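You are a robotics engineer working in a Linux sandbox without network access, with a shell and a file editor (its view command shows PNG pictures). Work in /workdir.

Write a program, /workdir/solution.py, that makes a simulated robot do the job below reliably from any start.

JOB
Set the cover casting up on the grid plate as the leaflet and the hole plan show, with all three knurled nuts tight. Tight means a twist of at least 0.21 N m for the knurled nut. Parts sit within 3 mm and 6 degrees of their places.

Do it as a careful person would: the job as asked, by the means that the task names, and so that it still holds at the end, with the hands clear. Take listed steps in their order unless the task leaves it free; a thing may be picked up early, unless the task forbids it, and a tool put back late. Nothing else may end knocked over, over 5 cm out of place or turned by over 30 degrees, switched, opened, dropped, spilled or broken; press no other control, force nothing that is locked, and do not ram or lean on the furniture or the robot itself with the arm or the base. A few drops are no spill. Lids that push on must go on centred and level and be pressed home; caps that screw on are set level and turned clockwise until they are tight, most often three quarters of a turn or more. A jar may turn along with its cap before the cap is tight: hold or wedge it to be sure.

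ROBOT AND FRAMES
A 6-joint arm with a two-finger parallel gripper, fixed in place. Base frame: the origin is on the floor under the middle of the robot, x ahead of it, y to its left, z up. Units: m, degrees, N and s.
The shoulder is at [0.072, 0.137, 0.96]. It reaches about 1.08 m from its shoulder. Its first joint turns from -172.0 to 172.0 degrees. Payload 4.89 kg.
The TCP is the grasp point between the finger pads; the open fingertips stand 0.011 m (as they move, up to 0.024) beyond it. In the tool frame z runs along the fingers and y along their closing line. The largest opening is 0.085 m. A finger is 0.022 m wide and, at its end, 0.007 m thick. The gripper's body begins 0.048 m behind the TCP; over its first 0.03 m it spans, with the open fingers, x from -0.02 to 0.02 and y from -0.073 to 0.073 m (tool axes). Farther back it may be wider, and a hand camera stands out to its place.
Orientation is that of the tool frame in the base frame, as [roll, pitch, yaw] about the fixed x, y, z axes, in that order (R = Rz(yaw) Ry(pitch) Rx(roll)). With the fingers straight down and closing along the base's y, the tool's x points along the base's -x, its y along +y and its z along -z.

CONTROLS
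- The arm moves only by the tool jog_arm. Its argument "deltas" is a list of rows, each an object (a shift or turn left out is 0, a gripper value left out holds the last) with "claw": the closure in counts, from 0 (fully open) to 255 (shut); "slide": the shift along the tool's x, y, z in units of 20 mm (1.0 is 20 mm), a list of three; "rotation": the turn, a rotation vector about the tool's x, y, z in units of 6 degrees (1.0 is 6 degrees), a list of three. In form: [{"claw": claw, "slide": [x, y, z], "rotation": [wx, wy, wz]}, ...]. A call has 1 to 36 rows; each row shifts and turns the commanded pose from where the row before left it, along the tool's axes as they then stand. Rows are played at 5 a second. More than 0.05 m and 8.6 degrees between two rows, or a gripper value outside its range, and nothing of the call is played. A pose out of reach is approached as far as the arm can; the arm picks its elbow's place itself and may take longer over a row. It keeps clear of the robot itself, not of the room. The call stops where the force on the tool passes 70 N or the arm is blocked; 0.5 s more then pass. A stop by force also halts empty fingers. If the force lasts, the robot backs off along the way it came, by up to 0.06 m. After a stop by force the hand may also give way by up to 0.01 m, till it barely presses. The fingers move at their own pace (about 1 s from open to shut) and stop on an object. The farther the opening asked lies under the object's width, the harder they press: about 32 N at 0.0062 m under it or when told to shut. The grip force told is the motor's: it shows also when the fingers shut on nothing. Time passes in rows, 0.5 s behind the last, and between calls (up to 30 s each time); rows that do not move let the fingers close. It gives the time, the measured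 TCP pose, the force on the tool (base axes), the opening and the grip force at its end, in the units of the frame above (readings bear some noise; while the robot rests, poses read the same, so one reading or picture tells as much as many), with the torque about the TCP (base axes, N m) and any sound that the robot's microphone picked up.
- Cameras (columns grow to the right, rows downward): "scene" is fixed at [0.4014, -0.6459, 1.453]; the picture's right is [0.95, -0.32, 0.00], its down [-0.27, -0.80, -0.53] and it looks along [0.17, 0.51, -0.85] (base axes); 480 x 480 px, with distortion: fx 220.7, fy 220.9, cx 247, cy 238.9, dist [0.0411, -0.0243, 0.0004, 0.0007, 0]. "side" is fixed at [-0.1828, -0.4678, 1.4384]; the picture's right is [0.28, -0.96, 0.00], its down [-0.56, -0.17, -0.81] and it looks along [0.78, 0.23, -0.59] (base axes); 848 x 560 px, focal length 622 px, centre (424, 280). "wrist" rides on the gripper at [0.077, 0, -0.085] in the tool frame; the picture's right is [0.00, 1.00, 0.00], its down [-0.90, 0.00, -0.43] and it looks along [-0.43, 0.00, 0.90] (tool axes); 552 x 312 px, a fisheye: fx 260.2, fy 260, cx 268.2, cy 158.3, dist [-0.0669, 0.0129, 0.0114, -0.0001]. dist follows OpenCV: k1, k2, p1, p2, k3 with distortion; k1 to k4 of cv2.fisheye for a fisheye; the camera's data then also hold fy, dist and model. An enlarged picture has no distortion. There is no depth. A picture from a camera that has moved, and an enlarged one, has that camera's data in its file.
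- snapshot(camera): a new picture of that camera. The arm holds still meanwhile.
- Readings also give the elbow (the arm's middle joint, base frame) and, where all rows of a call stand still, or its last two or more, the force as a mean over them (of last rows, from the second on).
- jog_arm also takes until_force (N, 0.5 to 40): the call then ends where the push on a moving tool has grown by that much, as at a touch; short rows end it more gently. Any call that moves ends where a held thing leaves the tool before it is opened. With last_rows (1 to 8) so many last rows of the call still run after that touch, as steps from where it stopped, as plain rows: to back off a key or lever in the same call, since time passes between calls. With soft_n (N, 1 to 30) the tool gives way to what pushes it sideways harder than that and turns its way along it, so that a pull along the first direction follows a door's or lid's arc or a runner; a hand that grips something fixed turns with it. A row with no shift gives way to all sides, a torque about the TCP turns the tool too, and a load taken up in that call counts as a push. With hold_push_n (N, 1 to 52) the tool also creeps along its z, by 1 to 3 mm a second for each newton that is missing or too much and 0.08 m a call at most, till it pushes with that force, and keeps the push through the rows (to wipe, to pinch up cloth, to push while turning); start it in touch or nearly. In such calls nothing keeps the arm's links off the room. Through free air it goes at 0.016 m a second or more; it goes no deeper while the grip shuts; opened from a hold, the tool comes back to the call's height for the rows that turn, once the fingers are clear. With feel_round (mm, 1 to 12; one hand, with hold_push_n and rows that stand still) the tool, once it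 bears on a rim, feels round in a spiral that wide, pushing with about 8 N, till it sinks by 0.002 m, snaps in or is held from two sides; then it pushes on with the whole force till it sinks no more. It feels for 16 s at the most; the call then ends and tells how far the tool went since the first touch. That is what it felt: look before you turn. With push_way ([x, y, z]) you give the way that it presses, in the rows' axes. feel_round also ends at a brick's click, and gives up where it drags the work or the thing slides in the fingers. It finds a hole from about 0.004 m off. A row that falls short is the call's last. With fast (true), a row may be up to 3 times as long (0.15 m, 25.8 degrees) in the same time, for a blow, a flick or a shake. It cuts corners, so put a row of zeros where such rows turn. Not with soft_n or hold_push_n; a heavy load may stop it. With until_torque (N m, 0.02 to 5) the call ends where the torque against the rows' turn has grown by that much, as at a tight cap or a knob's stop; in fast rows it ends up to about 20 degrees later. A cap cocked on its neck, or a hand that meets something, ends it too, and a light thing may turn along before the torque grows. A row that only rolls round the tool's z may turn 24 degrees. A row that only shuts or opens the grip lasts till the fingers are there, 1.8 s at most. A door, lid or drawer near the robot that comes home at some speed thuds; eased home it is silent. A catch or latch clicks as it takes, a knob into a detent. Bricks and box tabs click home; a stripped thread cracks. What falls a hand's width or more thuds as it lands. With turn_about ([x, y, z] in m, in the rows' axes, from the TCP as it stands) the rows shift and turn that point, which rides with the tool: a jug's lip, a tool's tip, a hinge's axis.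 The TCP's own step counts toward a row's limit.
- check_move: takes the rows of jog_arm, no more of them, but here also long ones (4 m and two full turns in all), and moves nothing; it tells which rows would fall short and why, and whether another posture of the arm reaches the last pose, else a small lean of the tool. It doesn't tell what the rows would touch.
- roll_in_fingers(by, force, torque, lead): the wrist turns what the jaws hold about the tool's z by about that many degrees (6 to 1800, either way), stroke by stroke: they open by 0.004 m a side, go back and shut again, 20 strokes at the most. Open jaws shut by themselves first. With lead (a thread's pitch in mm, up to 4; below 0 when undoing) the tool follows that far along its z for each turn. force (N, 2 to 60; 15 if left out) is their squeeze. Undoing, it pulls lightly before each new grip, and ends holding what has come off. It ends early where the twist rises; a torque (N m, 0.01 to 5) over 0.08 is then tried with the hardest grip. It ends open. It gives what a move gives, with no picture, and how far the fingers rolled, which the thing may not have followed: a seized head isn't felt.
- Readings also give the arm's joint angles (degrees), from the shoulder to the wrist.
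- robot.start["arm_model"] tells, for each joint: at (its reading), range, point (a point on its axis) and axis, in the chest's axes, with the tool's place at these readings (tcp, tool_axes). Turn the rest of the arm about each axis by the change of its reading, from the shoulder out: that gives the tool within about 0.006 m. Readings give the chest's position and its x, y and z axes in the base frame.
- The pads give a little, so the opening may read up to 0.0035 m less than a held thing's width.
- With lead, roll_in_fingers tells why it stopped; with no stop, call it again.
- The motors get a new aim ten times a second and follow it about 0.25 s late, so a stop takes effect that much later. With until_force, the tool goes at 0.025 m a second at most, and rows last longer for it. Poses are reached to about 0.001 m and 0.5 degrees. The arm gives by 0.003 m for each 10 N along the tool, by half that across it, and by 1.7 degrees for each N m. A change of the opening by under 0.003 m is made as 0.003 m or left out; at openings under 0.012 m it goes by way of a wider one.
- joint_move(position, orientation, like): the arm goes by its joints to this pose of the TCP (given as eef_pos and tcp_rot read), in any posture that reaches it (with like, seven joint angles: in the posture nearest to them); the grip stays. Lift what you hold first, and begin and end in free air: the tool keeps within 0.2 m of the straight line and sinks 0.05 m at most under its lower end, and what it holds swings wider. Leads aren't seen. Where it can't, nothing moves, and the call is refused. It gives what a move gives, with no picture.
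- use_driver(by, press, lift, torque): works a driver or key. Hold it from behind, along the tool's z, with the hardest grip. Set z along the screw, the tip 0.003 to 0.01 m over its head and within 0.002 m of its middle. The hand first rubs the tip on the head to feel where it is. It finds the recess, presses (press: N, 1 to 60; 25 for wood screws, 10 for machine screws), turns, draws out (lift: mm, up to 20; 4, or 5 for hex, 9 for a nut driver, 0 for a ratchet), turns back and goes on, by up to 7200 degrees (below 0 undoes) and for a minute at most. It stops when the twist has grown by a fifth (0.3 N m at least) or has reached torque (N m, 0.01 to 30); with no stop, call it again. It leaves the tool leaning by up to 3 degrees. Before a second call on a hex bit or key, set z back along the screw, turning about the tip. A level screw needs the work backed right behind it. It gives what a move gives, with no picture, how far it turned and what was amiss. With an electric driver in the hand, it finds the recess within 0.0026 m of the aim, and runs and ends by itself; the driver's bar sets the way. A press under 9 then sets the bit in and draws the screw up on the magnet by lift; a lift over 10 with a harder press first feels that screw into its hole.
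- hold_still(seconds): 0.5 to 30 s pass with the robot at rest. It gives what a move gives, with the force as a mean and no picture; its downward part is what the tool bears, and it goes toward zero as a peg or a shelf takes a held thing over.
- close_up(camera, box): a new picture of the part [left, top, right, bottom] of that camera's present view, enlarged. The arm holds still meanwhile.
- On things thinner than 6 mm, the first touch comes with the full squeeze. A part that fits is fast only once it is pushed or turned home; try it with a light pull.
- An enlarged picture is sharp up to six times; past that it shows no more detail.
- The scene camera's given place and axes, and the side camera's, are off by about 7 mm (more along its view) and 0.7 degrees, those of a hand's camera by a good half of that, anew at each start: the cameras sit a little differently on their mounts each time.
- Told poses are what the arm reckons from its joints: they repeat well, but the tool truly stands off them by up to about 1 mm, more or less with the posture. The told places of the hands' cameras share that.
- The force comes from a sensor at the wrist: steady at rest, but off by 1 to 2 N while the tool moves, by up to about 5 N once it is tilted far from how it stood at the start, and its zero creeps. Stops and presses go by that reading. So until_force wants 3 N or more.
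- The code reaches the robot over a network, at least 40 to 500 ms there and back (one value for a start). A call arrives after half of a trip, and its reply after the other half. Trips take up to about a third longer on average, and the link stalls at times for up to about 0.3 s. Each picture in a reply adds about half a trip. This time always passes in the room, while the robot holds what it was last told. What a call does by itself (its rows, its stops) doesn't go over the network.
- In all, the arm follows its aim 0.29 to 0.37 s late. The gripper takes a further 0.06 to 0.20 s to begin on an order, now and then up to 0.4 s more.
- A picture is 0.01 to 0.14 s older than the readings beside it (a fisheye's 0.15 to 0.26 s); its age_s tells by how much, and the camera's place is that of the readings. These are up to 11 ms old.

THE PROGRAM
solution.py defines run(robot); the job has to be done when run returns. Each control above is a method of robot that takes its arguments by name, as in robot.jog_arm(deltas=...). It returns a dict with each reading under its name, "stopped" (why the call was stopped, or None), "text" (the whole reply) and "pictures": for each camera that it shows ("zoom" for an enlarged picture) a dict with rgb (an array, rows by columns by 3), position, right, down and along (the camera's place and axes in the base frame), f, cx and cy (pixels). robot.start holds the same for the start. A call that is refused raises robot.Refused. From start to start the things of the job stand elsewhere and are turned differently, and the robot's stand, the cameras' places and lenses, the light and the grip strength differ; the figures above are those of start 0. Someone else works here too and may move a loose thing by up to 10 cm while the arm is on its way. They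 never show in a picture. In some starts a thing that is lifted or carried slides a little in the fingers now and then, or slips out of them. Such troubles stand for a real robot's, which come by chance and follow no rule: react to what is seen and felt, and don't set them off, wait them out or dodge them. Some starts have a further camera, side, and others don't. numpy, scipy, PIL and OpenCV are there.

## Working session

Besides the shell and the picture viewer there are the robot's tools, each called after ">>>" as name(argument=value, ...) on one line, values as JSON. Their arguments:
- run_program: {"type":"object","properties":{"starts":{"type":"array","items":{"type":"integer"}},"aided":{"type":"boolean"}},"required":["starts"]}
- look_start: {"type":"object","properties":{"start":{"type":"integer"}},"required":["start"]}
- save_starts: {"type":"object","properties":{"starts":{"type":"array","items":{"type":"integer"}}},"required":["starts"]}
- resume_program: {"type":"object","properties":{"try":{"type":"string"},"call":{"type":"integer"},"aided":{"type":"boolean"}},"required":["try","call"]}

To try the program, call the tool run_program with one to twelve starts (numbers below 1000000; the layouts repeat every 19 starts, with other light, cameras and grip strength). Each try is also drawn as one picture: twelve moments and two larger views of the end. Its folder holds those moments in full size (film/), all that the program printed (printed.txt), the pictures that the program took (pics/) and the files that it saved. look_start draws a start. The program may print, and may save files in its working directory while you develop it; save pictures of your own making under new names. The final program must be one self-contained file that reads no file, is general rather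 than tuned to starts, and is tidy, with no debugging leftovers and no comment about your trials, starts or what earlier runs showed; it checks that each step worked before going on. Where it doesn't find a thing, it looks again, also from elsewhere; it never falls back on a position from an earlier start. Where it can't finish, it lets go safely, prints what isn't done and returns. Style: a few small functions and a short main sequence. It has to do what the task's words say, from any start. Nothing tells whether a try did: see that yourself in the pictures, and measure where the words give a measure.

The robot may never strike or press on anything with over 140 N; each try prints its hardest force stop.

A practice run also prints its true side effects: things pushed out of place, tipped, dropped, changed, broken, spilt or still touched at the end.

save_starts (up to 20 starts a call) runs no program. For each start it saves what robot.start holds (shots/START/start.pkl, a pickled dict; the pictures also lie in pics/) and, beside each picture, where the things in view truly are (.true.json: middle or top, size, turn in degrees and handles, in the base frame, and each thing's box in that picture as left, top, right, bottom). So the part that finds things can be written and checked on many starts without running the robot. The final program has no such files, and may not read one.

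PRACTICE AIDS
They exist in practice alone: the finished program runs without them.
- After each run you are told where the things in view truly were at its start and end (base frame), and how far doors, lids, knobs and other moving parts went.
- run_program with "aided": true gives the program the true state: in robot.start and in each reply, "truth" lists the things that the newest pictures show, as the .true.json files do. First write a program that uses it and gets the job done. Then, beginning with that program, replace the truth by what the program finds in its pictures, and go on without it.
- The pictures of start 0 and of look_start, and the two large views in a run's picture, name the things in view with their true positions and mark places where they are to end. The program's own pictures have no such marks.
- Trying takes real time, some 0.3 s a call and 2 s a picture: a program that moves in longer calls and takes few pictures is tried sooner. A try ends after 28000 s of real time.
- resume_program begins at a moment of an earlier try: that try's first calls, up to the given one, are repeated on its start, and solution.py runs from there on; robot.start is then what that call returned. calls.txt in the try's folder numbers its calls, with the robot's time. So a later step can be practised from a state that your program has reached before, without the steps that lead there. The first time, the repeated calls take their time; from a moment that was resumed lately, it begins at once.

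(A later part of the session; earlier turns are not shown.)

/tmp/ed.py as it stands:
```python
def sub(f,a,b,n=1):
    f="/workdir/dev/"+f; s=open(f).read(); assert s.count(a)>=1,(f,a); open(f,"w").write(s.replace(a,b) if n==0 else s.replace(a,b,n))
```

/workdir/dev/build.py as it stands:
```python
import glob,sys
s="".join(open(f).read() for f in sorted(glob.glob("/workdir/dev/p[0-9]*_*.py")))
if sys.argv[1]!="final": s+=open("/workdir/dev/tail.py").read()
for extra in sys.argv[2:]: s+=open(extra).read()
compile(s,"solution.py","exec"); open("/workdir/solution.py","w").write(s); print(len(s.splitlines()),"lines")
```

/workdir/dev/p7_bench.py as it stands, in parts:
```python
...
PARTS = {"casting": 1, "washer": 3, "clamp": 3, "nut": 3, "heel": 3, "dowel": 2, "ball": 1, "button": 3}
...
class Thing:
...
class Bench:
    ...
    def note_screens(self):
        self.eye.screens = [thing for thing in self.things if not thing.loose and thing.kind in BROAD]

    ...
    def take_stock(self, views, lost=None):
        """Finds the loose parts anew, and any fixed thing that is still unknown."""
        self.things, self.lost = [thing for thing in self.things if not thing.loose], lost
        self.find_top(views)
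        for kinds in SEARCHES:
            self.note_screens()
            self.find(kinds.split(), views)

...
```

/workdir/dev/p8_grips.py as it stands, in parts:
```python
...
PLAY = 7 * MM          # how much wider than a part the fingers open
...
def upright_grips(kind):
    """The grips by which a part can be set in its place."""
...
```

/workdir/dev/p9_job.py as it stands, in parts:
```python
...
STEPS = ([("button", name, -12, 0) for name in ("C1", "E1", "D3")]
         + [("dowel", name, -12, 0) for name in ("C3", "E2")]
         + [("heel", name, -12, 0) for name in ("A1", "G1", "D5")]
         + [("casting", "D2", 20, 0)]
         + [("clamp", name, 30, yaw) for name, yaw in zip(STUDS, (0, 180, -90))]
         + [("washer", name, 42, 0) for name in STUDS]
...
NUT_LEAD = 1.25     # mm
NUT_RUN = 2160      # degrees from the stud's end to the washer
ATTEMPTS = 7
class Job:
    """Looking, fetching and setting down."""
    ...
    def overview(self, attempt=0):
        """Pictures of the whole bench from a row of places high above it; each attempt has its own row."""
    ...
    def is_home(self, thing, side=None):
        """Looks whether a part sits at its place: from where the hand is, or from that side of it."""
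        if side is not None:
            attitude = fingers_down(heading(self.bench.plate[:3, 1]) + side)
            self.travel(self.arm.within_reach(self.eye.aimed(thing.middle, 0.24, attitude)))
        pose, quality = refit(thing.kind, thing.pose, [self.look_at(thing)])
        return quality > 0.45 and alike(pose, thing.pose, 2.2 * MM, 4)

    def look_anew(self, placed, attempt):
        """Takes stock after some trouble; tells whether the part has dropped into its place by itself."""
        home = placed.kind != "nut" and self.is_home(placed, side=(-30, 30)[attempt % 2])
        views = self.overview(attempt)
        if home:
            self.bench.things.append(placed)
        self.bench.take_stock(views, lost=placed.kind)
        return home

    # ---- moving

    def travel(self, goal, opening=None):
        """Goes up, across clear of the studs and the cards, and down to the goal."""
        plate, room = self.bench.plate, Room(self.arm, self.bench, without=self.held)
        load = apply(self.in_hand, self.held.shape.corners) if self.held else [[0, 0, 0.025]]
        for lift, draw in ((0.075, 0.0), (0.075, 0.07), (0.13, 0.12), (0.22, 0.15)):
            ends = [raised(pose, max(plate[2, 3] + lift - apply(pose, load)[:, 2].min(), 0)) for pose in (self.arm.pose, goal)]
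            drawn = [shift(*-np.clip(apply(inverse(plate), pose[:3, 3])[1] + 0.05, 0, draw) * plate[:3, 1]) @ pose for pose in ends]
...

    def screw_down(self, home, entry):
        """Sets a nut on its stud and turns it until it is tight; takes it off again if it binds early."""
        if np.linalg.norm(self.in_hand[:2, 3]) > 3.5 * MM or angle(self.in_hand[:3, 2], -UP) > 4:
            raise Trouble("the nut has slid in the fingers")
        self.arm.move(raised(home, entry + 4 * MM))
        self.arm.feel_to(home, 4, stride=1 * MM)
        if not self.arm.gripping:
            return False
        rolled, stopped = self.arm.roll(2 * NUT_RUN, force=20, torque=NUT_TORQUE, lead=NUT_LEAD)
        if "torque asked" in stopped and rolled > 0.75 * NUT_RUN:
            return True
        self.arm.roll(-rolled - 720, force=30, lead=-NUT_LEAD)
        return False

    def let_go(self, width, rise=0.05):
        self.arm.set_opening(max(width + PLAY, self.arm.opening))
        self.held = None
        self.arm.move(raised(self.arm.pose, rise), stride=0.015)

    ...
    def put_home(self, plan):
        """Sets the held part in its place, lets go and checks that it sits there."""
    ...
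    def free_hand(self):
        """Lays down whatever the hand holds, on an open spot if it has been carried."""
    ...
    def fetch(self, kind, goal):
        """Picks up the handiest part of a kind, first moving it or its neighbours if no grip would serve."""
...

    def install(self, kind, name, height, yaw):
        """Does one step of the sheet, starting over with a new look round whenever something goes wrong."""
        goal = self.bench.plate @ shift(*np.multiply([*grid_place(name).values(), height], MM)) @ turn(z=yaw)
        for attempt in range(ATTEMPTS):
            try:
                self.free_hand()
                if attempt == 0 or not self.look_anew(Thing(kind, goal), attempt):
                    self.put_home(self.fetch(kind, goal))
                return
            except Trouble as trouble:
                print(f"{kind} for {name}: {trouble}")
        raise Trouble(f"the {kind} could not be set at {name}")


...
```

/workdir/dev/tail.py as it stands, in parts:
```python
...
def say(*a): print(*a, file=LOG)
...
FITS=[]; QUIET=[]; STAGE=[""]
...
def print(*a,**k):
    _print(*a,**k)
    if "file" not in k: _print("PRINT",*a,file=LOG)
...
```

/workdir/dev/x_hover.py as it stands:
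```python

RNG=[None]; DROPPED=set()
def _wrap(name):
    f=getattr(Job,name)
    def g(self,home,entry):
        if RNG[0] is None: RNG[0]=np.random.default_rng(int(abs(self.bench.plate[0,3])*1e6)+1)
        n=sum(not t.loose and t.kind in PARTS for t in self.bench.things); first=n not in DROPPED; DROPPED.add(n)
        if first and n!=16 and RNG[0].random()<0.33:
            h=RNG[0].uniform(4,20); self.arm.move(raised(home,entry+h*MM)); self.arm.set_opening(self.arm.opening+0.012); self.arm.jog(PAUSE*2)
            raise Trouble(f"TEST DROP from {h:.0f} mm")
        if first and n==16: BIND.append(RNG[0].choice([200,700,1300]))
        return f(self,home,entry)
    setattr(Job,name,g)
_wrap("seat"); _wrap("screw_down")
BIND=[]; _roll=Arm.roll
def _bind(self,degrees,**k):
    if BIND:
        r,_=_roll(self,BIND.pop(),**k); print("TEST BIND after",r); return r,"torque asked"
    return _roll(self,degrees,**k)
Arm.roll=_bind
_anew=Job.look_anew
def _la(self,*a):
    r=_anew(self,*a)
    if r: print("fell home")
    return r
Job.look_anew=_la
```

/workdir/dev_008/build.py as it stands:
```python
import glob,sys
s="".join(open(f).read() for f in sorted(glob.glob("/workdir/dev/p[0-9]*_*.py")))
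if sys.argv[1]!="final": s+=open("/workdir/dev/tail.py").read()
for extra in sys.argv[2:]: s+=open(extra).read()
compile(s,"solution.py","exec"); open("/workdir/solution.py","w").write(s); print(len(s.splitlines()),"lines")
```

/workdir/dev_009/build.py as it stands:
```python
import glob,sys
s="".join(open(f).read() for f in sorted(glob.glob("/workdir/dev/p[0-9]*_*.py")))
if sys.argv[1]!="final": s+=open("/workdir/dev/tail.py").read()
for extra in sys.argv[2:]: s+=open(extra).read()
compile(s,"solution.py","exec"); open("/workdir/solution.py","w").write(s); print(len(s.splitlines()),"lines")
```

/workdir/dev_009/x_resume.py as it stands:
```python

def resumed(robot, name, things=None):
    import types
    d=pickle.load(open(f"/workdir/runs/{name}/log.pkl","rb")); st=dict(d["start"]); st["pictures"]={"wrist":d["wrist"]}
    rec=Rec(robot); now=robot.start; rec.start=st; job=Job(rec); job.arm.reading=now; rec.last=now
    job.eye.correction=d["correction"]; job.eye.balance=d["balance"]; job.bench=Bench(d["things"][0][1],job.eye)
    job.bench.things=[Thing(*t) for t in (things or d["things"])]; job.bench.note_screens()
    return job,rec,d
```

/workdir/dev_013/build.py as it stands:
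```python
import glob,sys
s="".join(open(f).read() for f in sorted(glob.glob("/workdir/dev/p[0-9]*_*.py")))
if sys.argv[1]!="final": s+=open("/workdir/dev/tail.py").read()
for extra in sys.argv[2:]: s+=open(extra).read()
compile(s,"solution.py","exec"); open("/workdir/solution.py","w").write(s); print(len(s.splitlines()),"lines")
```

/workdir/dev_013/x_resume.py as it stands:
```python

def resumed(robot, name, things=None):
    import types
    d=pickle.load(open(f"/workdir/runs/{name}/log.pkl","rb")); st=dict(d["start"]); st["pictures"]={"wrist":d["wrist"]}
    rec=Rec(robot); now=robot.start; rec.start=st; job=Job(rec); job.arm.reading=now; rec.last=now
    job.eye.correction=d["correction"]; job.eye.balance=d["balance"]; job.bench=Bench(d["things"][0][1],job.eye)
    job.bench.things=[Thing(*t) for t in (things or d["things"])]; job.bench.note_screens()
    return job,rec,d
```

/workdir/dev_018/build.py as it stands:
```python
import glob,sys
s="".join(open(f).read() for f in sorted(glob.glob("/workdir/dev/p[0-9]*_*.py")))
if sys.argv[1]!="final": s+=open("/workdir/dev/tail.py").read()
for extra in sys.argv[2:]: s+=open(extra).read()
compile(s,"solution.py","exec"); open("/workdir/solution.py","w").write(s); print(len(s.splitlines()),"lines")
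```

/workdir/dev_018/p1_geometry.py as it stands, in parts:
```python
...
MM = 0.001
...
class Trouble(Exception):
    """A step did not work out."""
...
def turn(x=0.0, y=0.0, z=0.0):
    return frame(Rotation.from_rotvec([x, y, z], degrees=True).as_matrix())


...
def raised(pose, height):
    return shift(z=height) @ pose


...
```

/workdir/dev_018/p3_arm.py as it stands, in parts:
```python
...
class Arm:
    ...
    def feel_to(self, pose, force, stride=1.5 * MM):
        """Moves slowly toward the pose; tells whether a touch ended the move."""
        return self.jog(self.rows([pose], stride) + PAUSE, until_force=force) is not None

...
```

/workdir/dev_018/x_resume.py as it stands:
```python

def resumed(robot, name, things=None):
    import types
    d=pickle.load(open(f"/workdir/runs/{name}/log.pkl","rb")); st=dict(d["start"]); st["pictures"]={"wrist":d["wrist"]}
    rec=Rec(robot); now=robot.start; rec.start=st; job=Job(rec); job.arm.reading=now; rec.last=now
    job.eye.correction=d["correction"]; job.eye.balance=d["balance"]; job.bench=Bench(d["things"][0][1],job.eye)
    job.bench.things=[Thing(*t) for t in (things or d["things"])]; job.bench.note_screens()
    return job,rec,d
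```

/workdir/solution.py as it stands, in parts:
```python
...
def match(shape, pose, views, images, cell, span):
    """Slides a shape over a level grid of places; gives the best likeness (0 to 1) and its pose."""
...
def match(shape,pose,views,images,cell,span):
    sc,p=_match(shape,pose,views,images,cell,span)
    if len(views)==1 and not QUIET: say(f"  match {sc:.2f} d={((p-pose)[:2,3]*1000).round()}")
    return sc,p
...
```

```bash
cd /workdir/dev; python3 - <<'E'
exec(open("/tmp/ed.py").read())
s=open("p9_job.py").read()
a=s.index("    def look_anew("); b=s.index("    # ---- moving")
s=s[:a]+s[b:]
open("p9_job.py","w").write(s)
sub("p9_job.py",'''    def screw_down(self, home, entry):
        """Sets a nut on its stud and turns it until it is tight; takes it off again if it binds early."""
''','''    def screw_down(self, home, entry):
        """Sets a nut on its stud and tightens it; tells whether that worked."""
''')
sub("p9_job.py",'''        if not self.arm.gripping:
            return False
        rolled, stopped''','''        return self.arm.gripping and self.tighten()

    def tighten(self):
        """Turns a nut from its stud's end until it is tight; turns it back if it binds early."""
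        rolled, stopped''')
sub("p9_job.py",'''    def install(self, kind''','''    def has_dropped_home(self, thing, side):
        """Looks whether a lost part has dropped into its place; a nut that has caught on its stud is tightened there."""
        if thing.kind != "nut":
            return self.is_home(thing, side)
        caught, grip = raised(thing.pose, NUT_RUN / 360 * NUT_LEAD * MM), upright_grips("nut")[0]
        if not self.is_home(Thing("nut", caught), side):
            return False
        take = caught @ turn(z=90) @ grip.pose
        self.travel(raised(take, 0.045), grip.width + PLAY)
        if self.arm.feel_to(take, 5, stride=4 * MM) or not self.tighten():
            raise Trouble("the nut on the stud could not be tightened")
        self.let_go(grip.width)
        return True

    def install(self, kind''')
sub("p9_job.py",'''        for attempt in range(ATTEMPTS):
            try:
                self.free_hand()
                if attempt == 0 or not self.look_anew(Thing(kind, goal), attempt):
                    self.put_home(self.fetch(kind, goal))
                return
''','''        placed = Thing(kind, goal)
        for attempt in range(ATTEMPTS):
            try:
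                if attempt:
                    self.free_hand()
                    if placed not in self.bench.things and self.has_dropped_home(placed, side=30 * (-1) ** attempt):
                        self.bench.things.append(placed)
                    self.bench.take_stock(self.overview(attempt), lost=kind)
                if placed not in self.bench.things:
                    self.put_home(self.fetch(kind, goal))
                return
''')
s=open("x_hover.py").read().replace("look_anew","has_dropped_home").replace("def _la(self,*a):\n    r=_anew(self,*a)","def _la(self,*a,**k):\n    r=_anew(self,*a,**k)")
open("x_hover.py","w").write(s)
E
cd /workdir/runs; cat 00[89]*/log.txt 01*/log.txt | grep roll_in | sed 's/.*stop=//' | sort | uniq -c; grep -B3 -A75 "clamp for B1: TEST DROP" 022_start28/log.txt | grep -v "w=0.08" | sed 's/T=\[.*\] w=/w=/' | cut -c1-230 | head -80
```

```text
    166 None
     83 the twist at the wrist rose to the torque asked for
  #224 t=563 jog_arm rows=3  pos=[0.5328, -0.2099, 0.8571] F=[0.1, 0.1, -1.9] w=0.0219 g=37.7 stop=None
  #225 t=565 jog_arm rows=1  pos=[0.5329, -0.2099, 0.8572] F=[0.0, 0.1, -0.6] w=0.0336 g=0.2 stop=None
  #226 t=566 jog_arm rows=4  pos=[0.5329, -0.2099, 0.8571] F=[0.0, 0.0, -0.5] w=0.0336 g=0.0 stop=None
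PRINT clamp for B1: TEST DROP from 10 mm
free_hand 
is_home 
  #227 t=570 jog_arm rows=14  pos=[0.5097, -0.1993, 0.9302] F=[0.3, 0.2, -0.4] w=0.0336 g=0.0 stop=None
  fit #228 clamp q=0.18 d=[1.4 3.6 0. ] r=[-0.  -0.   0.6]
stock: sheet[133. 270.] plan[-302.  301.] rack[-300.  -25.] holder[ 345. -100.] washer[345. -50.] washer[ 345. -150.] washer[ 345. -100.] clamp[ 250. -175.] clamp[232. -92.] clamp[-77. -80.] nut[439.  13.] nut[415.  76.] nut[168. 
pick clamp at [-77. -80.  64.] cost 1.1 lean 0/0
  #241 t=622 jog_arm rows=15  pos=[0.5286, -0.2117, 0.9154] F=[0.5, 0.3, -0.2] w=0.03 g=0.0 stop=None
  fit #242 clamp q=0.50 d=[3.2 2.4 0. ] r=[ 0.  -0.  -1.8]
  rivals [(0, 0.44), (0, 0.46), (1, 0.3), (1, 0.27), (4, 0.22), (4, 0.45)]
  #243 t=625 jog_arm rows=3  pos=[0.5335, -0.2097, 0.8917] F=[0.8, 0.8, -0.1] w=0.03 g=0.0 stop=None
  #244 t=628 jog_arm rows=14 {'until_force': 5} pos=[0.5336, -0.2106, 0.8462] F=[0.5, 0.4, -0.8] w=0.03 g=0.1 stop=None
  #245 t=630 jog_arm rows=1  pos=[0.5334, -0.2102, 0.8461] F=[-0.5, 2.4, -0.5] w=0.0219 g=38.0 stop=None
  #246 t=632 jog_arm rows=6  pos=[0.5335, -0.2104, 0.8762] F=[0.7, 0.7, -2.8] w=0.0219 g=37.2 stop=None
line_up to [-80. -80.  30.]
  #247 t=633 jog_arm rows=4  pos=[0.5342, -0.2091, 0.8635] F=[1.0, 0.4, -1.4] w=0.0219 g=38.1 stop=None
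  fit #248 clamp q=0.42 d=[-0.4  0.2  8.8] r=[-0.1 -3.1 -2.1]
  fit #248 plate q=1.00 d=[ 0.2  0.  -0. ] r=[-0.  0.  0.]
seat home [ 0.5352 -0.2085  0.8275]
  #249 t=635 jog_arm rows=3  pos=[0.5353, -0.2085, 0.8596] F=[0.3, 0.5, -1.8] w=0.0219 g=37.3 stop=None
  #250 t=639 jog_arm rows=26 {'until_force': 8} pos=[0.5353, -0.2082, 0.8461] F=[1.1, 0.8, -0.1] w=0.0219 g=37.9 stop=stopped in row 13: the force on the tool changed by as much as was asked; the commanded pose now lies on the row
  #251 t=647 jog_arm rows=5 {'hold_push_n': 10, 'feel_round': 4, 'push_way': [-0.054078812984775286, 0.0017427743751099942, 0.9985351494682774]} pos=[0.5356, -0.2071, 0.8447] F=[1.2, 0.6, -3.1] w=0.0219 g=38.1 stop=stopped in row 
      ["joints allow a turn about the tool's z of: [250.0, -90.0]", 'the tool went since the first touch: [0.0005, 0.0011, -0.0013]', 'stopped in row 5: it sank and bears again, or is held from two sides; the commanded pose is now
line_up to [-80. -80.  30.]
  #252 t=648 jog_arm rows=5  pos=[0.5343, -0.2094, 0.875] F=[0.8, 0.8, -2.7] w=0.0219 g=37.6 stop=None
  #253 t=650 jog_arm rows=3  pos=[0.5341, -0.2098, 0.8608] F=[-0.1, 0.4, -2.4] w=0.0219 g=37.5 stop=None
  fit #254 clamp q=0.47 d=[-0.8  0.3  0.8] r=[-0.2 -1.3 -0.1]
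  fit #254 plate q=1.00 d=[ 0.1  0.2 -0. ] r=[-0.  0. -0.]
seat home [ 0.5352 -0.2086  0.8284]
  #255 t=652 jog_arm rows=3  pos=[0.5348, -0.2076, 0.8602] F=[1.4, 0.5, -1.9] w=0.0219 g=37.7 stop=None
  #256 t=655 jog_arm rows=25 {'until_force': 8} pos=[0.5351, -0.2082, 0.8463] F=[0.5, 0.8, 0.0] w=0.0219 g=37.7 stop=stopped in row 13: the force on the tool changed by as much as was asked; the commanded pose now lies on the row'
  #257 t=663 jog_arm rows=5 {'hold_push_n': 10, 'feel_round': 4, 'push_way': [-0.06975647374412529, 0.006964254298752769, 0.997539740327596]} pos=[0.5364, -0.2064, 0.8442] F=[1.1, 1.2, 1.0] w=0.0219 g=37.3 stop=stopped in row 5: i
      ["joints allow a turn about the tool's z of: [250.0, -90.0]", 'the tool went since the first touch: [0.0012, 0.0018, -0.0018]', 'stopped in row 5: it sank and bears again, or is held from two sides; the commanded pose is now
line_up to [-80. -80.  30.]
  #258 t=665 jog_arm rows=5  pos=[0.5339, -0.2094, 0.8773] F=[0.4, 0.6, -2.5] w=0.0219 g=37.7 stop=None
  #259 t=666 jog_arm rows=3  pos=[0.5343, -0.2097, 0.8602] F=[0.9, -0.4, -1.5] w=0.0219 g=38.1 stop=None
  fit #260 clamp q=0.47 d=[0.1 0.2 0.7] r=[-0.2 -0.6  0.1]
  fit #260 plate q=1.00 d=[ 0.2  0.2 -0. ] r=[-0.  0.  0.]
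seat home [ 0.5357 -0.2083  0.8291]
  #261 t=669 jog_arm rows=3  pos=[0.5358, -0.208, 0.8615] F=[0.8, 0.8, -2.1] w=0.0219 g=37.6 stop=None
  #262 t=672 jog_arm rows=26 {'until_force': 8} pos=[0.5354, -0.2077, 0.8462] F=[0.1, 0.7, 0.5] w=0.0219 g=38.2 stop=stopped in row 13: the force on the tool changed by as much as was asked; the commanded pose now lies on the row'
  #263 t=680 jog_arm rows=5 {'hold_push_n': 10, 'feel_round': 4, 'push_way': [-0.09063258019778017, 0.012166720529700747, 0.9958100754251514]} pos=[0.536, -0.2051, 0.8443] F=[0.1, 1.1, 0.7] w=0.0219 g=37.9 stop=stopped in row 5: i
      ["joints allow a turn about the tool's z of: [250.0, -90.0]", 'the tool went since the first touch: [0.0009, 0.0028, -0.0021]', 'stopped in row 5: it sank and bears again, or is held from two sides; the commanded pose is now
PRINT clamp for B1: the clamp does not go home
free_hand 
  #264 t=682 jog_arm rows=6  pos=[0.5361, -0.205, 0.8792] F=[1.2, 0.7, -2.7] w=0.0219 g=37.2 stop=None
put_down at [260.  40.  14.]
  #265 t=690 jog_arm rows=36  pos=[0.3797, -0.5352, 0.8737] F=[0.7, 0.8, -1.6] w=0.0219 g=38.4 stop=None
  #266 t=691 jog_arm rows=2  pos=[0.38, -0.5351, 0.8738] F=[1.2, 0.5, -1.6] w=0.0219 g=37.7 stop=None
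  #267 t=693 jog_arm rows=4  pos=[0.38, -0.5347, 0.7971] F=[0.4, 0.7, -1.8] w=0.0219 g=37.5 stop=None
  #268 t=695 jog_arm rows=19 {'until_force': 4} pos=[0.3802, -0.5354, 0.7908] F=[0.3, 1.0, 0.5] w=0.0219 g=37.9 stop=stopped in row 8: the force on the tool changed by as much as was asked; the commanded pose now lies on the row's
  #269 t=696 jog_arm rows=1  pos=[0.3802, -0.5353, 0.7908] F=[0.1, 1.2, 0.5] w=0.0315 g=0.1 stop=None
  #270 t=698 jog_arm rows=7  pos=[0.3801, -0.5349, 0.8652] F=[0.7, 0.8, -0.9] w=0.0315 g=0.1 stop=None
is_home 
  #271 t=704 jog_arm rows=23  pos=[0.5287, -0.182, 0.9325] F=[1.0, 0.2, -0.8] w=0.0315 g=0.0 stop=None
  fit #272 clamp q=0.14 d=[-0.7 -0.5  0. ] r=[-0.   0.   4.5]
stock: sheet[133. 270.] plan[-302.  301.] rack[-300.  -25.] holder[ 345. -100.] washer[ 346. -150.] washer[ 346. -100.] washer[346. -50.] clamp[ 250. -175.] clamp[260.  44.] clamp[232. -93.] nut[440.  13.] nut[415.  76.] nut[168. 
pick clamp at [260.  44. -16.] cost 3.7 lean 0/0
  #283 t=753 jog_arm rows=9  pos=[0.3837, -0.5385, 0.8634] F=[0.0, 0.4, -0.3] w=0.0291 g=0.1 stop=None
  #284 t=754 jog_arm rows=3  pos=[0.3833, -0.5392, 0.836] F=[0.9, 0.6, -0.2] w=0.0291 g=0.1 stop=None
  fit #285 clamp q=0.94 d=[ 0.2  0.4 -0. ] r=[-0.  -0.  -0.2]
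  rivals [(0, 0.94), (0, 0.94), (1, 0.59), (1, 0.59)]
  #286 t=757 jog_arm rows=3  pos=[0.3838, -0.5383, 0.8113] F=[0.2, 0.3, 0.0] w=0.0291 g=0.2 stop=None
  #287 t=761 jog_arm rows=14 {'until_force': 5} pos=[0.3838, -0.5387, 0.7653] F=[0.8, 0.9, 0.0] w=0.0291 g=0.1 stop=None
  #288 t=762 jog_arm rows=1  pos=[0.3838, -0.5386, 0.7654] F=[0.5, 1.1, 1.4] w=0.0219 g=38.1 stop=None
```

```bash
cd /workdir/dev; cat > x_go2.py <<'E'

def run(robot):
    def gap(name):
        ts=[float(l.split()[1]) for l in open(f"/workdir/runs/{name}/calls.txt") if l.split()[0].isdigit() and int(l.split()[0])==RESUME[name]]
        return abs(ts[0]-robot.start["t"])
    name=min(RESUME,key=gap); job,rec,d=resumed(robot,name); print(name)
    F=[f for f in d["fits"] if f[0]<=RESUME[name]]; job.bench.things=[Thing(*t) for t in F[-1][9]]; job.bench.note_screens()
    real=Job.fetch
    def first(self,*a): Job.fetch=real; raise Trouble("resumed")
    Job.fetch=first
    try:
        done=sum(not t.loose and t.kind in PARTS for t in job.bench.things)
        for st in STEPS[done:done+1]: job.install(*st)
        print("done")
    except Exception: say(traceback.format_exc()); print(traceback.format_exc()[-600:])
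    pickle.dump(dict(pics=rec.pics,fits=FITS,start=d["start"],wrist=d["wrist"],correction=d["correction"],balance=d["balance"],things=[(t.kind,t.pose,t.loose) for t in job.bench.things]),open("log.pkl","wb"))
RESUME={"022_start21":339,"022_start24":342,"022_start28":469,"022_start35":356}
E
python3 build.py dev x_resume.py x_go2.py
```

```text
1564 lines
```

>>> resume_program(try="022_start21", call=339)

```text
start 21: the program ran to its end; ended at 1609 s after 21 calls; force stops 0; side effects: none; picture: runs/023_start21/film.png
truly, at the start (base frame, m): rest button middle [0.857, -0.17, 0.756], turned 101.0 degrees; rest button middle [0.621, -0.029, 0.756], turned -45.0 degrees; rest button middle [0.469, -0.24, 0.756], turned 52.0 degrees; bullet dowel middle [0.826, -0.257, 0.763], turned 117.0 degrees; bullet dowel middle [0.763, 0.006, 0.763], turned 132.0 degrees; heel post middle [0.652, -0.146, 0.764], turned 79.0 degrees; heel post middle [0.572, -0.139, 0.764], turned 112.0 degrees; heel post middle [0.745, -0.171, 0.764], turned 132.0 degrees; probe ball post middle [0.776, -0.199, 0.766], turned -9.0 degrees; cover casting middle [0.477, -0.547, 0.756], turned -110.0 degrees; strap clamp middle [0.108, -0.553, 0.746], turned -141.0 degrees; thick washer middle [0.255, -0.46, 0.755], turned -135.0 degrees; strap clamp middle [0.386, -0.417, 0.746], turned -46.0 degrees; thick washer middle [0.291, -0.495, 0.755], turned -138.0 degrees; strap clamp middle [0.428, -0.683, 0.746], turned -9.0 degrees; thick washer middle [0.325, -0.53, 0.755], turned -135.0 degrees
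truly, at the end (base frame, m): rest button middle [0.605, -0.322, 0.766], turned 71.0 degrees; rest button middle [0.576, -0.237, 0.766], turned 2.0 degrees; rest button middle [0.52, -0.294, 0.766], turned -7.0 degrees; bullet dowel middle [0.633, -0.292, 0.774], turned 84.0 degrees; bullet dowel middle [0.548, -0.321, 0.773], turned 146.0 degrees; heel post middle [0.661, -0.378, 0.774], turned 31.0 degrees; heel post middle [0.633, -0.18, 0.774], turned 179.0 degrees; heel post middle [0.463, -0.351, 0.774], turned 58.0 degrees; probe ball post middle [0.776, -0.199, 0.766], turned -9.0 degrees; cover casting middle [0.576, -0.293, 0.798], turned -134.0 degrees; strap clamp middle [0.49, -0.323, 0.798], turned -135.0 degrees; thick washer middle [0.492, -0.322, 0.807], turned 135.0 degrees; strap clamp middle [0.606, -0.207, 0.798], turned 45.0 degrees; thick washer middle [0.633, -0.351, 0.807], turned -138.0 degrees; strap clamp middle [0.634, -0.351, 0.798], turned -45.0 degrees; thick washer middle [0.605, -0.208, 0.807], turned -46.0 degrees
022_start21
nut for D4: resumed
done
```

>>> resume_program(try="022_start35", call=356)

```text
start 35: the program ran to its end; ended at 1431 s after 21 calls; force stops 0; side effects: none; picture: runs/024_start35/film.png
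truly, at the start (base frame, m): rest button middle [1.022, 0.005, 0.756], turned 159.0 degrees; rest button middle [0.758, -0.012, 0.756], turned 17.0 degrees; rest button middle [0.978, -0.273, 0.756], turned 34.0 degrees; bullet dowel middle [0.794, 0.08, 0.763], turned 124.0 degrees; bullet dowel middle [0.892, -0.268, 0.763], turned 34.0 degrees; heel post middle [0.778, -0.166, 0.764], turned -60.0 degrees; heel post middle [0.868, -0.364, 0.764], turned -158.0 degrees; heel post middle [0.847, 0.094, 0.764], turned -65.0 degrees; probe ball post middle [0.559, -0.215, 0.766], turned 63.0 degrees; cover casting middle [0.567, -0.555, 0.756], turned 109.0 degrees; strap clamp middle [0.455, -0.262, 0.746], turned -161.0 degrees; thick washer middle [0.325, -0.459, 0.755], turned -135.0 degrees; strap clamp middle [0.399, -0.375, 0.746], turned 89.0 degrees; thick washer middle [0.361, -0.494, 0.755], turned -138.0 degrees; strap clamp middle [0.608, -0.139, 0.746], turned 151.0 degrees; thick washer middle [0.396, -0.53, 0.755], turned -135.0 degrees
truly, at the end (base frame, m): rest button middle [0.675, -0.321, 0.766], turned 128.0 degrees; rest button middle [0.647, -0.237, 0.766], turned 48.0 degrees; rest button middle [0.591, -0.293, 0.766], turned 4.0 degrees; bullet dowel middle [0.704, -0.293, 0.773], turned 90.0 degrees; bullet dowel middle [0.619, -0.321, 0.774], turned -2.0 degrees; heel post middle [0.732, -0.378, 0.774], turned -74.0 degrees; heel post middle [0.704, -0.18, 0.774], turned -98.0 degrees; heel post middle [0.534, -0.35, 0.774], turned 167.0 degrees; probe ball post middle [0.559, -0.215, 0.766], turned 63.0 degrees; cover casting middle [0.647, -0.292, 0.798], turned -135.0 degrees; strap clamp middle [0.705, -0.352, 0.798], turned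 -44.0 degrees; thick washer middle [0.563, -0.322, 0.807], turned 141.0 degrees; strap clamp middle [0.677, -0.208, 0.798], turned 45.0 degrees; thick washer middle [0.703, -0.349, 0.808], turned -139.0 degrees; strap clamp middle [0.561, -0.322, 0.798], turned -135.0 degrees; thick washer middle [0.675, -0.208, 0.807], turned -45.0 degrees
022_start35
nut for F1: resumed
done
```

```bash
cd /workdir/runs; for d in 023_start21 024_start35; do sed 's/T=\[.*\] w=/w=/' $d/log.txt | grep -v "w=0.08" | cut -c1-250; done
```

```text
PRINT 022_start21
install ======== ('nut', 'D4', 49, 0)
PRINT nut for D4: resumed
free_hand 
is_home 
  #1 t=1413 jog_arm rows=13  pos=[0.625, -0.3259, 0.9594] F=[1.0, -1.2, 0.3] w=0.04 g=0.0 stop=None
  fit #2 nut q=0.76 d=[-0.3 -0.3 -0.1] r=[-0. -0.  0.]
  #3 t=1416 jog_arm rows=7  pos=[0.6317, -0.3502, 0.8927] F=[0.9, -0.9, 0.4] w=0.0359 g=0.0 stop=None
  #4 t=1419 jog_arm rows=14 {'until_force': 5} pos=[0.632, -0.3501, 0.8489] F=[1.5, -1.2, 0.9] w=0.0359 g=0.0 stop=None
  #5 t=1487 roll_in_fingers rows=0 {'by': 1800.0, 'force': 20, 'torque': 0.35, 'lead': 1.25} pos=[0.6328, -0.3501, 0.8457] F=[1.0, -1.3, 0.0] w=0.0425 g=0.0 stop=None
      ['fingers rolled: 1050.0', 'strokes: 7']
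  #6 t=1552 roll_in_fingers rows=0 {'by': 1800.0, 'force': 20, 'torque': 0.35, 'lead': 1.25} pos=[0.6333, -0.3502, 0.8424] F=[0.3, -1.5, 0.4] w=0.0422 g=0.1 stop=None
      ['fingers rolled: 900.0', 'strokes: 6']
  #7 t=1588 roll_in_fingers rows=0 {'by': 1800.0, 'force': 20, 'torque': 0.35, 'lead': 1.25} pos=[0.6329, -0.3501, 0.8418] F=[0.0, -1.1, -0.3] w=0.0425 g=0.0 stop=the twist at the wrist rose to the torque asked for
      ['fingers rolled: 238.0', 'strokes: 4', 'stopped: the twist at the wrist rose to the torque asked for']
  #8 t=1589 jog_arm rows=1  pos=[0.6329, -0.3501, 0.8418] F=[0.2, -1.2, 0.1] w=0.0425 g=0.1 stop=None
  #9 t=1591 jog_arm rows=6  pos=[0.6326, -0.3498, 0.8918] F=[0.9, -1.3, -0.9] w=0.0425 g=0.1 stop=None
stock: sheet[141. 322.] plan[-299.  295.] rack[-300.  -25.] holder[ 345. -100.] ball[-208.   35.]
PRINT done
PRINT 022_start35
install ======== ('nut', 'F1', 49, 0)
PRINT nut for F1: resumed
free_hand 
is_home 
  #1 t=1228 jog_arm rows=12  pos=[0.5556, -0.2945, 0.9592] F=[-1.4, 0.3, -0.6] w=0.0445 g=0.0 stop=None
  fit #2 nut q=0.80 d=[ 0.   0.1 -0.2] r=[-0.  0. -0.]
  #3 t=1231 jog_arm rows=7  pos=[0.5626, -0.3204, 0.8934] F=[-1.1, 0.5, -0.2] w=0.0363 g=0.0 stop=None
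  #4 t=1235 jog_arm rows=14 {'until_force': 5} pos=[0.5625, -0.3206, 0.8479] F=[-1.1, 0.2, 0.3] w=0.0363 g=0.1 stop=None
  #5 t=1304 roll_in_fingers rows=0 {'by': 1800.0, 'force': 20, 'torque': 0.35, 'lead': 1.25} pos=[0.5621, -0.3214, 0.8447] F=[-1.1, 0.5, -0.3] w=0.0452 g=0.0 stop=None
      ['fingers rolled: 1050.0', 'strokes: 7']
  #6 t=1370 roll_in_fingers rows=0 {'by': 1800.0, 'force': 20, 'torque': 0.35, 'lead': 1.25} pos=[0.562, -0.3215, 0.8412] F=[-1.1, 0.5, -0.2] w=0.0452 g=0.0 stop=None
      ['fingers rolled: 900.0', 'strokes: 6']
  #7 t=1410 roll_in_fingers rows=0 {'by': 1800.0, 'force': 20, 'torque': 0.35, 'lead': 1.25} pos=[0.5622, -0.3216, 0.8414] F=[-1.3, 0.5, -0.4] w=0.0452 g=0.1 stop=the twist at the wrist rose to the torque asked for
      ['fingers rolled: 271.0', 'strokes: 4', 'stopped: the twist at the wrist rose to the torque asked for']
  #8 t=1411 jog_arm rows=1  pos=[0.5622, -0.3216, 0.8414] F=[-1.3, 0.3, -0.7] w=0.0452 g=0.0 stop=None
  #9 t=1413 jog_arm rows=6  pos=[0.5619, -0.3216, 0.8915] F=[-1.6, 0.6, -0.9] w=0.0452 g=0.1 stop=None
stock: sheet[157. 288.] plan[-281.  324.] rack[-300.  -25.] holder[ 345. -100.] nut[298.  23.] ball[   7. -157.]
PRINT done
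```

```bash
cd /workdir/runs; python3 - <<'E'
import glob,re,collections
C=collections.defaultdict(lambda:[0,0,0])
for f in glob.glob("009*/log.txt")+glob.glob("01[38]*/log.txt")+glob.glob("022*/log.txt"):
    key=None
    for l in open(f):
        m=re.match(r"pick (\w+) .* lean (\d+)/(\d+)",l)
        if m: key=(m.group(1),"upright" if int(m.group(3))<28 else f"slant{m.group(3)}"); n=0
        if l.startswith("seat "):
            n+=1; C[key][0]+=n==1; C[key][2]+=n>1
        if "feel_round" in l and l.startswith("  #") and n==1: C[key][1]+=1
for k in sorted(C): print(k,"seats,feels,retries",C[k])
E
cd /workdir/dev; python3 build.py final; python3 -m pyflakes ../solution.py 2>&1 | head; python3 - <<'E'
import ast,collections
s=open("/workdir/solution.py").read(); t=ast.parse(s)
names=collections.Counter(n.id for n in ast.walk(t) if isinstance(n,ast.Name) and isinstance(n.ctx,ast.Load))+collections.Counter(n.attr for n in ast.walk(t) if isinstance(n,ast.Attribute) and isinstance(n.ctx,ast.Load))
for n in ast.walk(t):
    if isinstance(n,(ast.FunctionDef,ast.ClassDef)) and not names[n.name] and not n.name.startswith("__"): print("unused",n.name)
    if isinstance(n,ast.Name) and isinstance(n.ctx,ast.Store) and not names[n.id] and n.id!="_": print("unused var",n.id,n.lineno)
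    if isinstance(n,ast.Attribute) and isinstance(n.ctx,ast.Store) and not names[n.attr]: print("unused attr",n.attr,n.lineno)
    if isinstance(n,ast.alias) and not names[n.asname or n.name]: print("unused import",n.name)
L=s.splitlines(); print([sum(len(l)>k for l in L) for k in (100,110,120,130)])
print(sorted(((n.end_lineno-n.lineno+1,n.name) for n in ast.walk(t) if isinstance(n,ast.FunctionDef)),reverse=True)[:8])
for i,l in enumerate(L):
    if len(l)>120: print(i+1,len(l),l.strip()[:60])
E
```

```text
('ball', 'upright') seats,feels,retries [20, 1, 0]
('button', 'slant35') seats,feels,retries [3, 0, 0]
('button', 'slant45') seats,feels,retries [2, 0, 0]
('button', 'slant55') seats,feels,retries [16, 1, 0]
('button', 'upright') seats,feels,retries [80, 1, 2]
('casting', 'upright') seats,feels,retries [28, 0, 0]
('clamp', 'upright') seats,feels,retries [88, 6, 6]
('dowel', 'slant35') seats,feels,retries [3, 1, 1]
('dowel', 'slant45') seats,feels,retries [2, 0, 0]
('dowel', 'slant55') seats,feels,retries [5, 2, 0]
('dowel', 'upright') seats,feels,retries [52, 1, 0]
('heel', 'slant35') seats,feels,retries [2, 0, 0]
('heel', 'slant45') seats,feels,retries [2, 0, 0]
('heel', 'slant55') seats,feels,retries [11, 1, 0]
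('heel', 'upright') seats,feels,retries [75, 6, 0]
('washer', 'upright') seats,feels,retries [76, 0, 0]
1444 lines
python3.13: No module named pyflakes
unused run
unused var ON_RIGHT 722
[162, 87, 34, 7]
[(24, 'find_edges'), (20, 'outline'), (19, 'match'), (19, 'fit'), (18, 'posture'), (17, 'put_home'), (17, 'install'), (16, 'solve_mount')]
192 138 bulk=[rounded_square(53, 9, 0, 10), lathe((10, 20), (32, 20)
201 125 "dowel": Shape("brass", [SPIGOT, lathe((12, 8.5), (12.5, 9),
202 127 "heel": Shape("blue", [SPIGOT, lathe((12, 8.5), (12.5, 9), (
203 130 "ball": Shape("red", [SPIGOT, lathe((12, 8.5), (12.5, 9), (2
314 125 return [{"slide": (step[:3, 3] / 0.02).tolist(), "rotation":
341 127 self.reading = self.robot.roll_in_fingers(by=float(np.sign(d
537 126 return ((gaps * self.normals).sum(1) * self.pixel_size / MM 
607 123 points, normals = points[sorts == SIDE], normals[sorts == SI
613 126 contrast += (clear * (sample(like, pixels - depth * normals)
671 126 pose = shift(*arm.shoulder[:2]) @ turn(z=bearing) @ shift(ra
824 131 merits = [quality - 0.02 * move @ move - 0.08 * (guess is no
904 125 likely = [pose for stance in range(len(STANCES)) for pose in
906 131 fits = [right_way_round(kind, propped(kind, pose, others), v
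916 123 likeness, _ = match(thing.shape, thing.pose, views, images, 
943 131 rivals = [(rival.pose, merit) for rival, merit in rivals if 
968 136 for yaw in [0] if thing.kind in ROUND and stance != TIPPED e
975 123 holes = [hole for hole in SHAPES["plate"].holes if not sampl
976 135 return fit(Shape("pale", [], bulk=SHAPES["plate"].bulk, hole
1009 130 return [pinch(over(lowest, lean, np.sign(lean) * back), 0, l
1020 124 return [pinch(over(low, lean), 0, lean, width, cost) for low
1039 123 for side, yaw, (bite, tilt) in product((0, -4, 4, -6.5, 6.5)
1048 130 return [pinch(face @ over(1.5 + abs(roll) * 0.38, lean, x) @
1063 121 """The poses of that grip on a part with the fingers level a
1097 124 cost = abs(self.arm.posture(tool)[1]) / 150 + 3 * sum(alike(
1167 124 gaps = {thing: cKDTree(thing.skin).query(places)[0].min() fo
1168 122 yield from (plan_shift(arm, bench, thing, thing.stance) for 
1243 127 ends = [raised(pose, max(plate[2, 3] + lift - apply(pose, lo
1244 132 drawn = [shift(*-np.clip(apply(inverse(plate), pose[:3, 3])[
1296 122 self.off_centre.append(apply(self.in_hand, self.held.shape.m
1304 125 self.arm.jog([{"slide": [0, 0, 0]}] * 5, hold_push_n=10, fee
1339 123 if (self.screw_down if thing.kind == "nut" else self.seat)(s
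1358 130 tools = (room.best_spin(self.held.kind, spot, grip)[1] for s
1388 124 plans = (plan_move(self.arm, self.bench, thing, goal, uprigh
1400 121 """Looks whether a lost part has dropped into its place; a n
```

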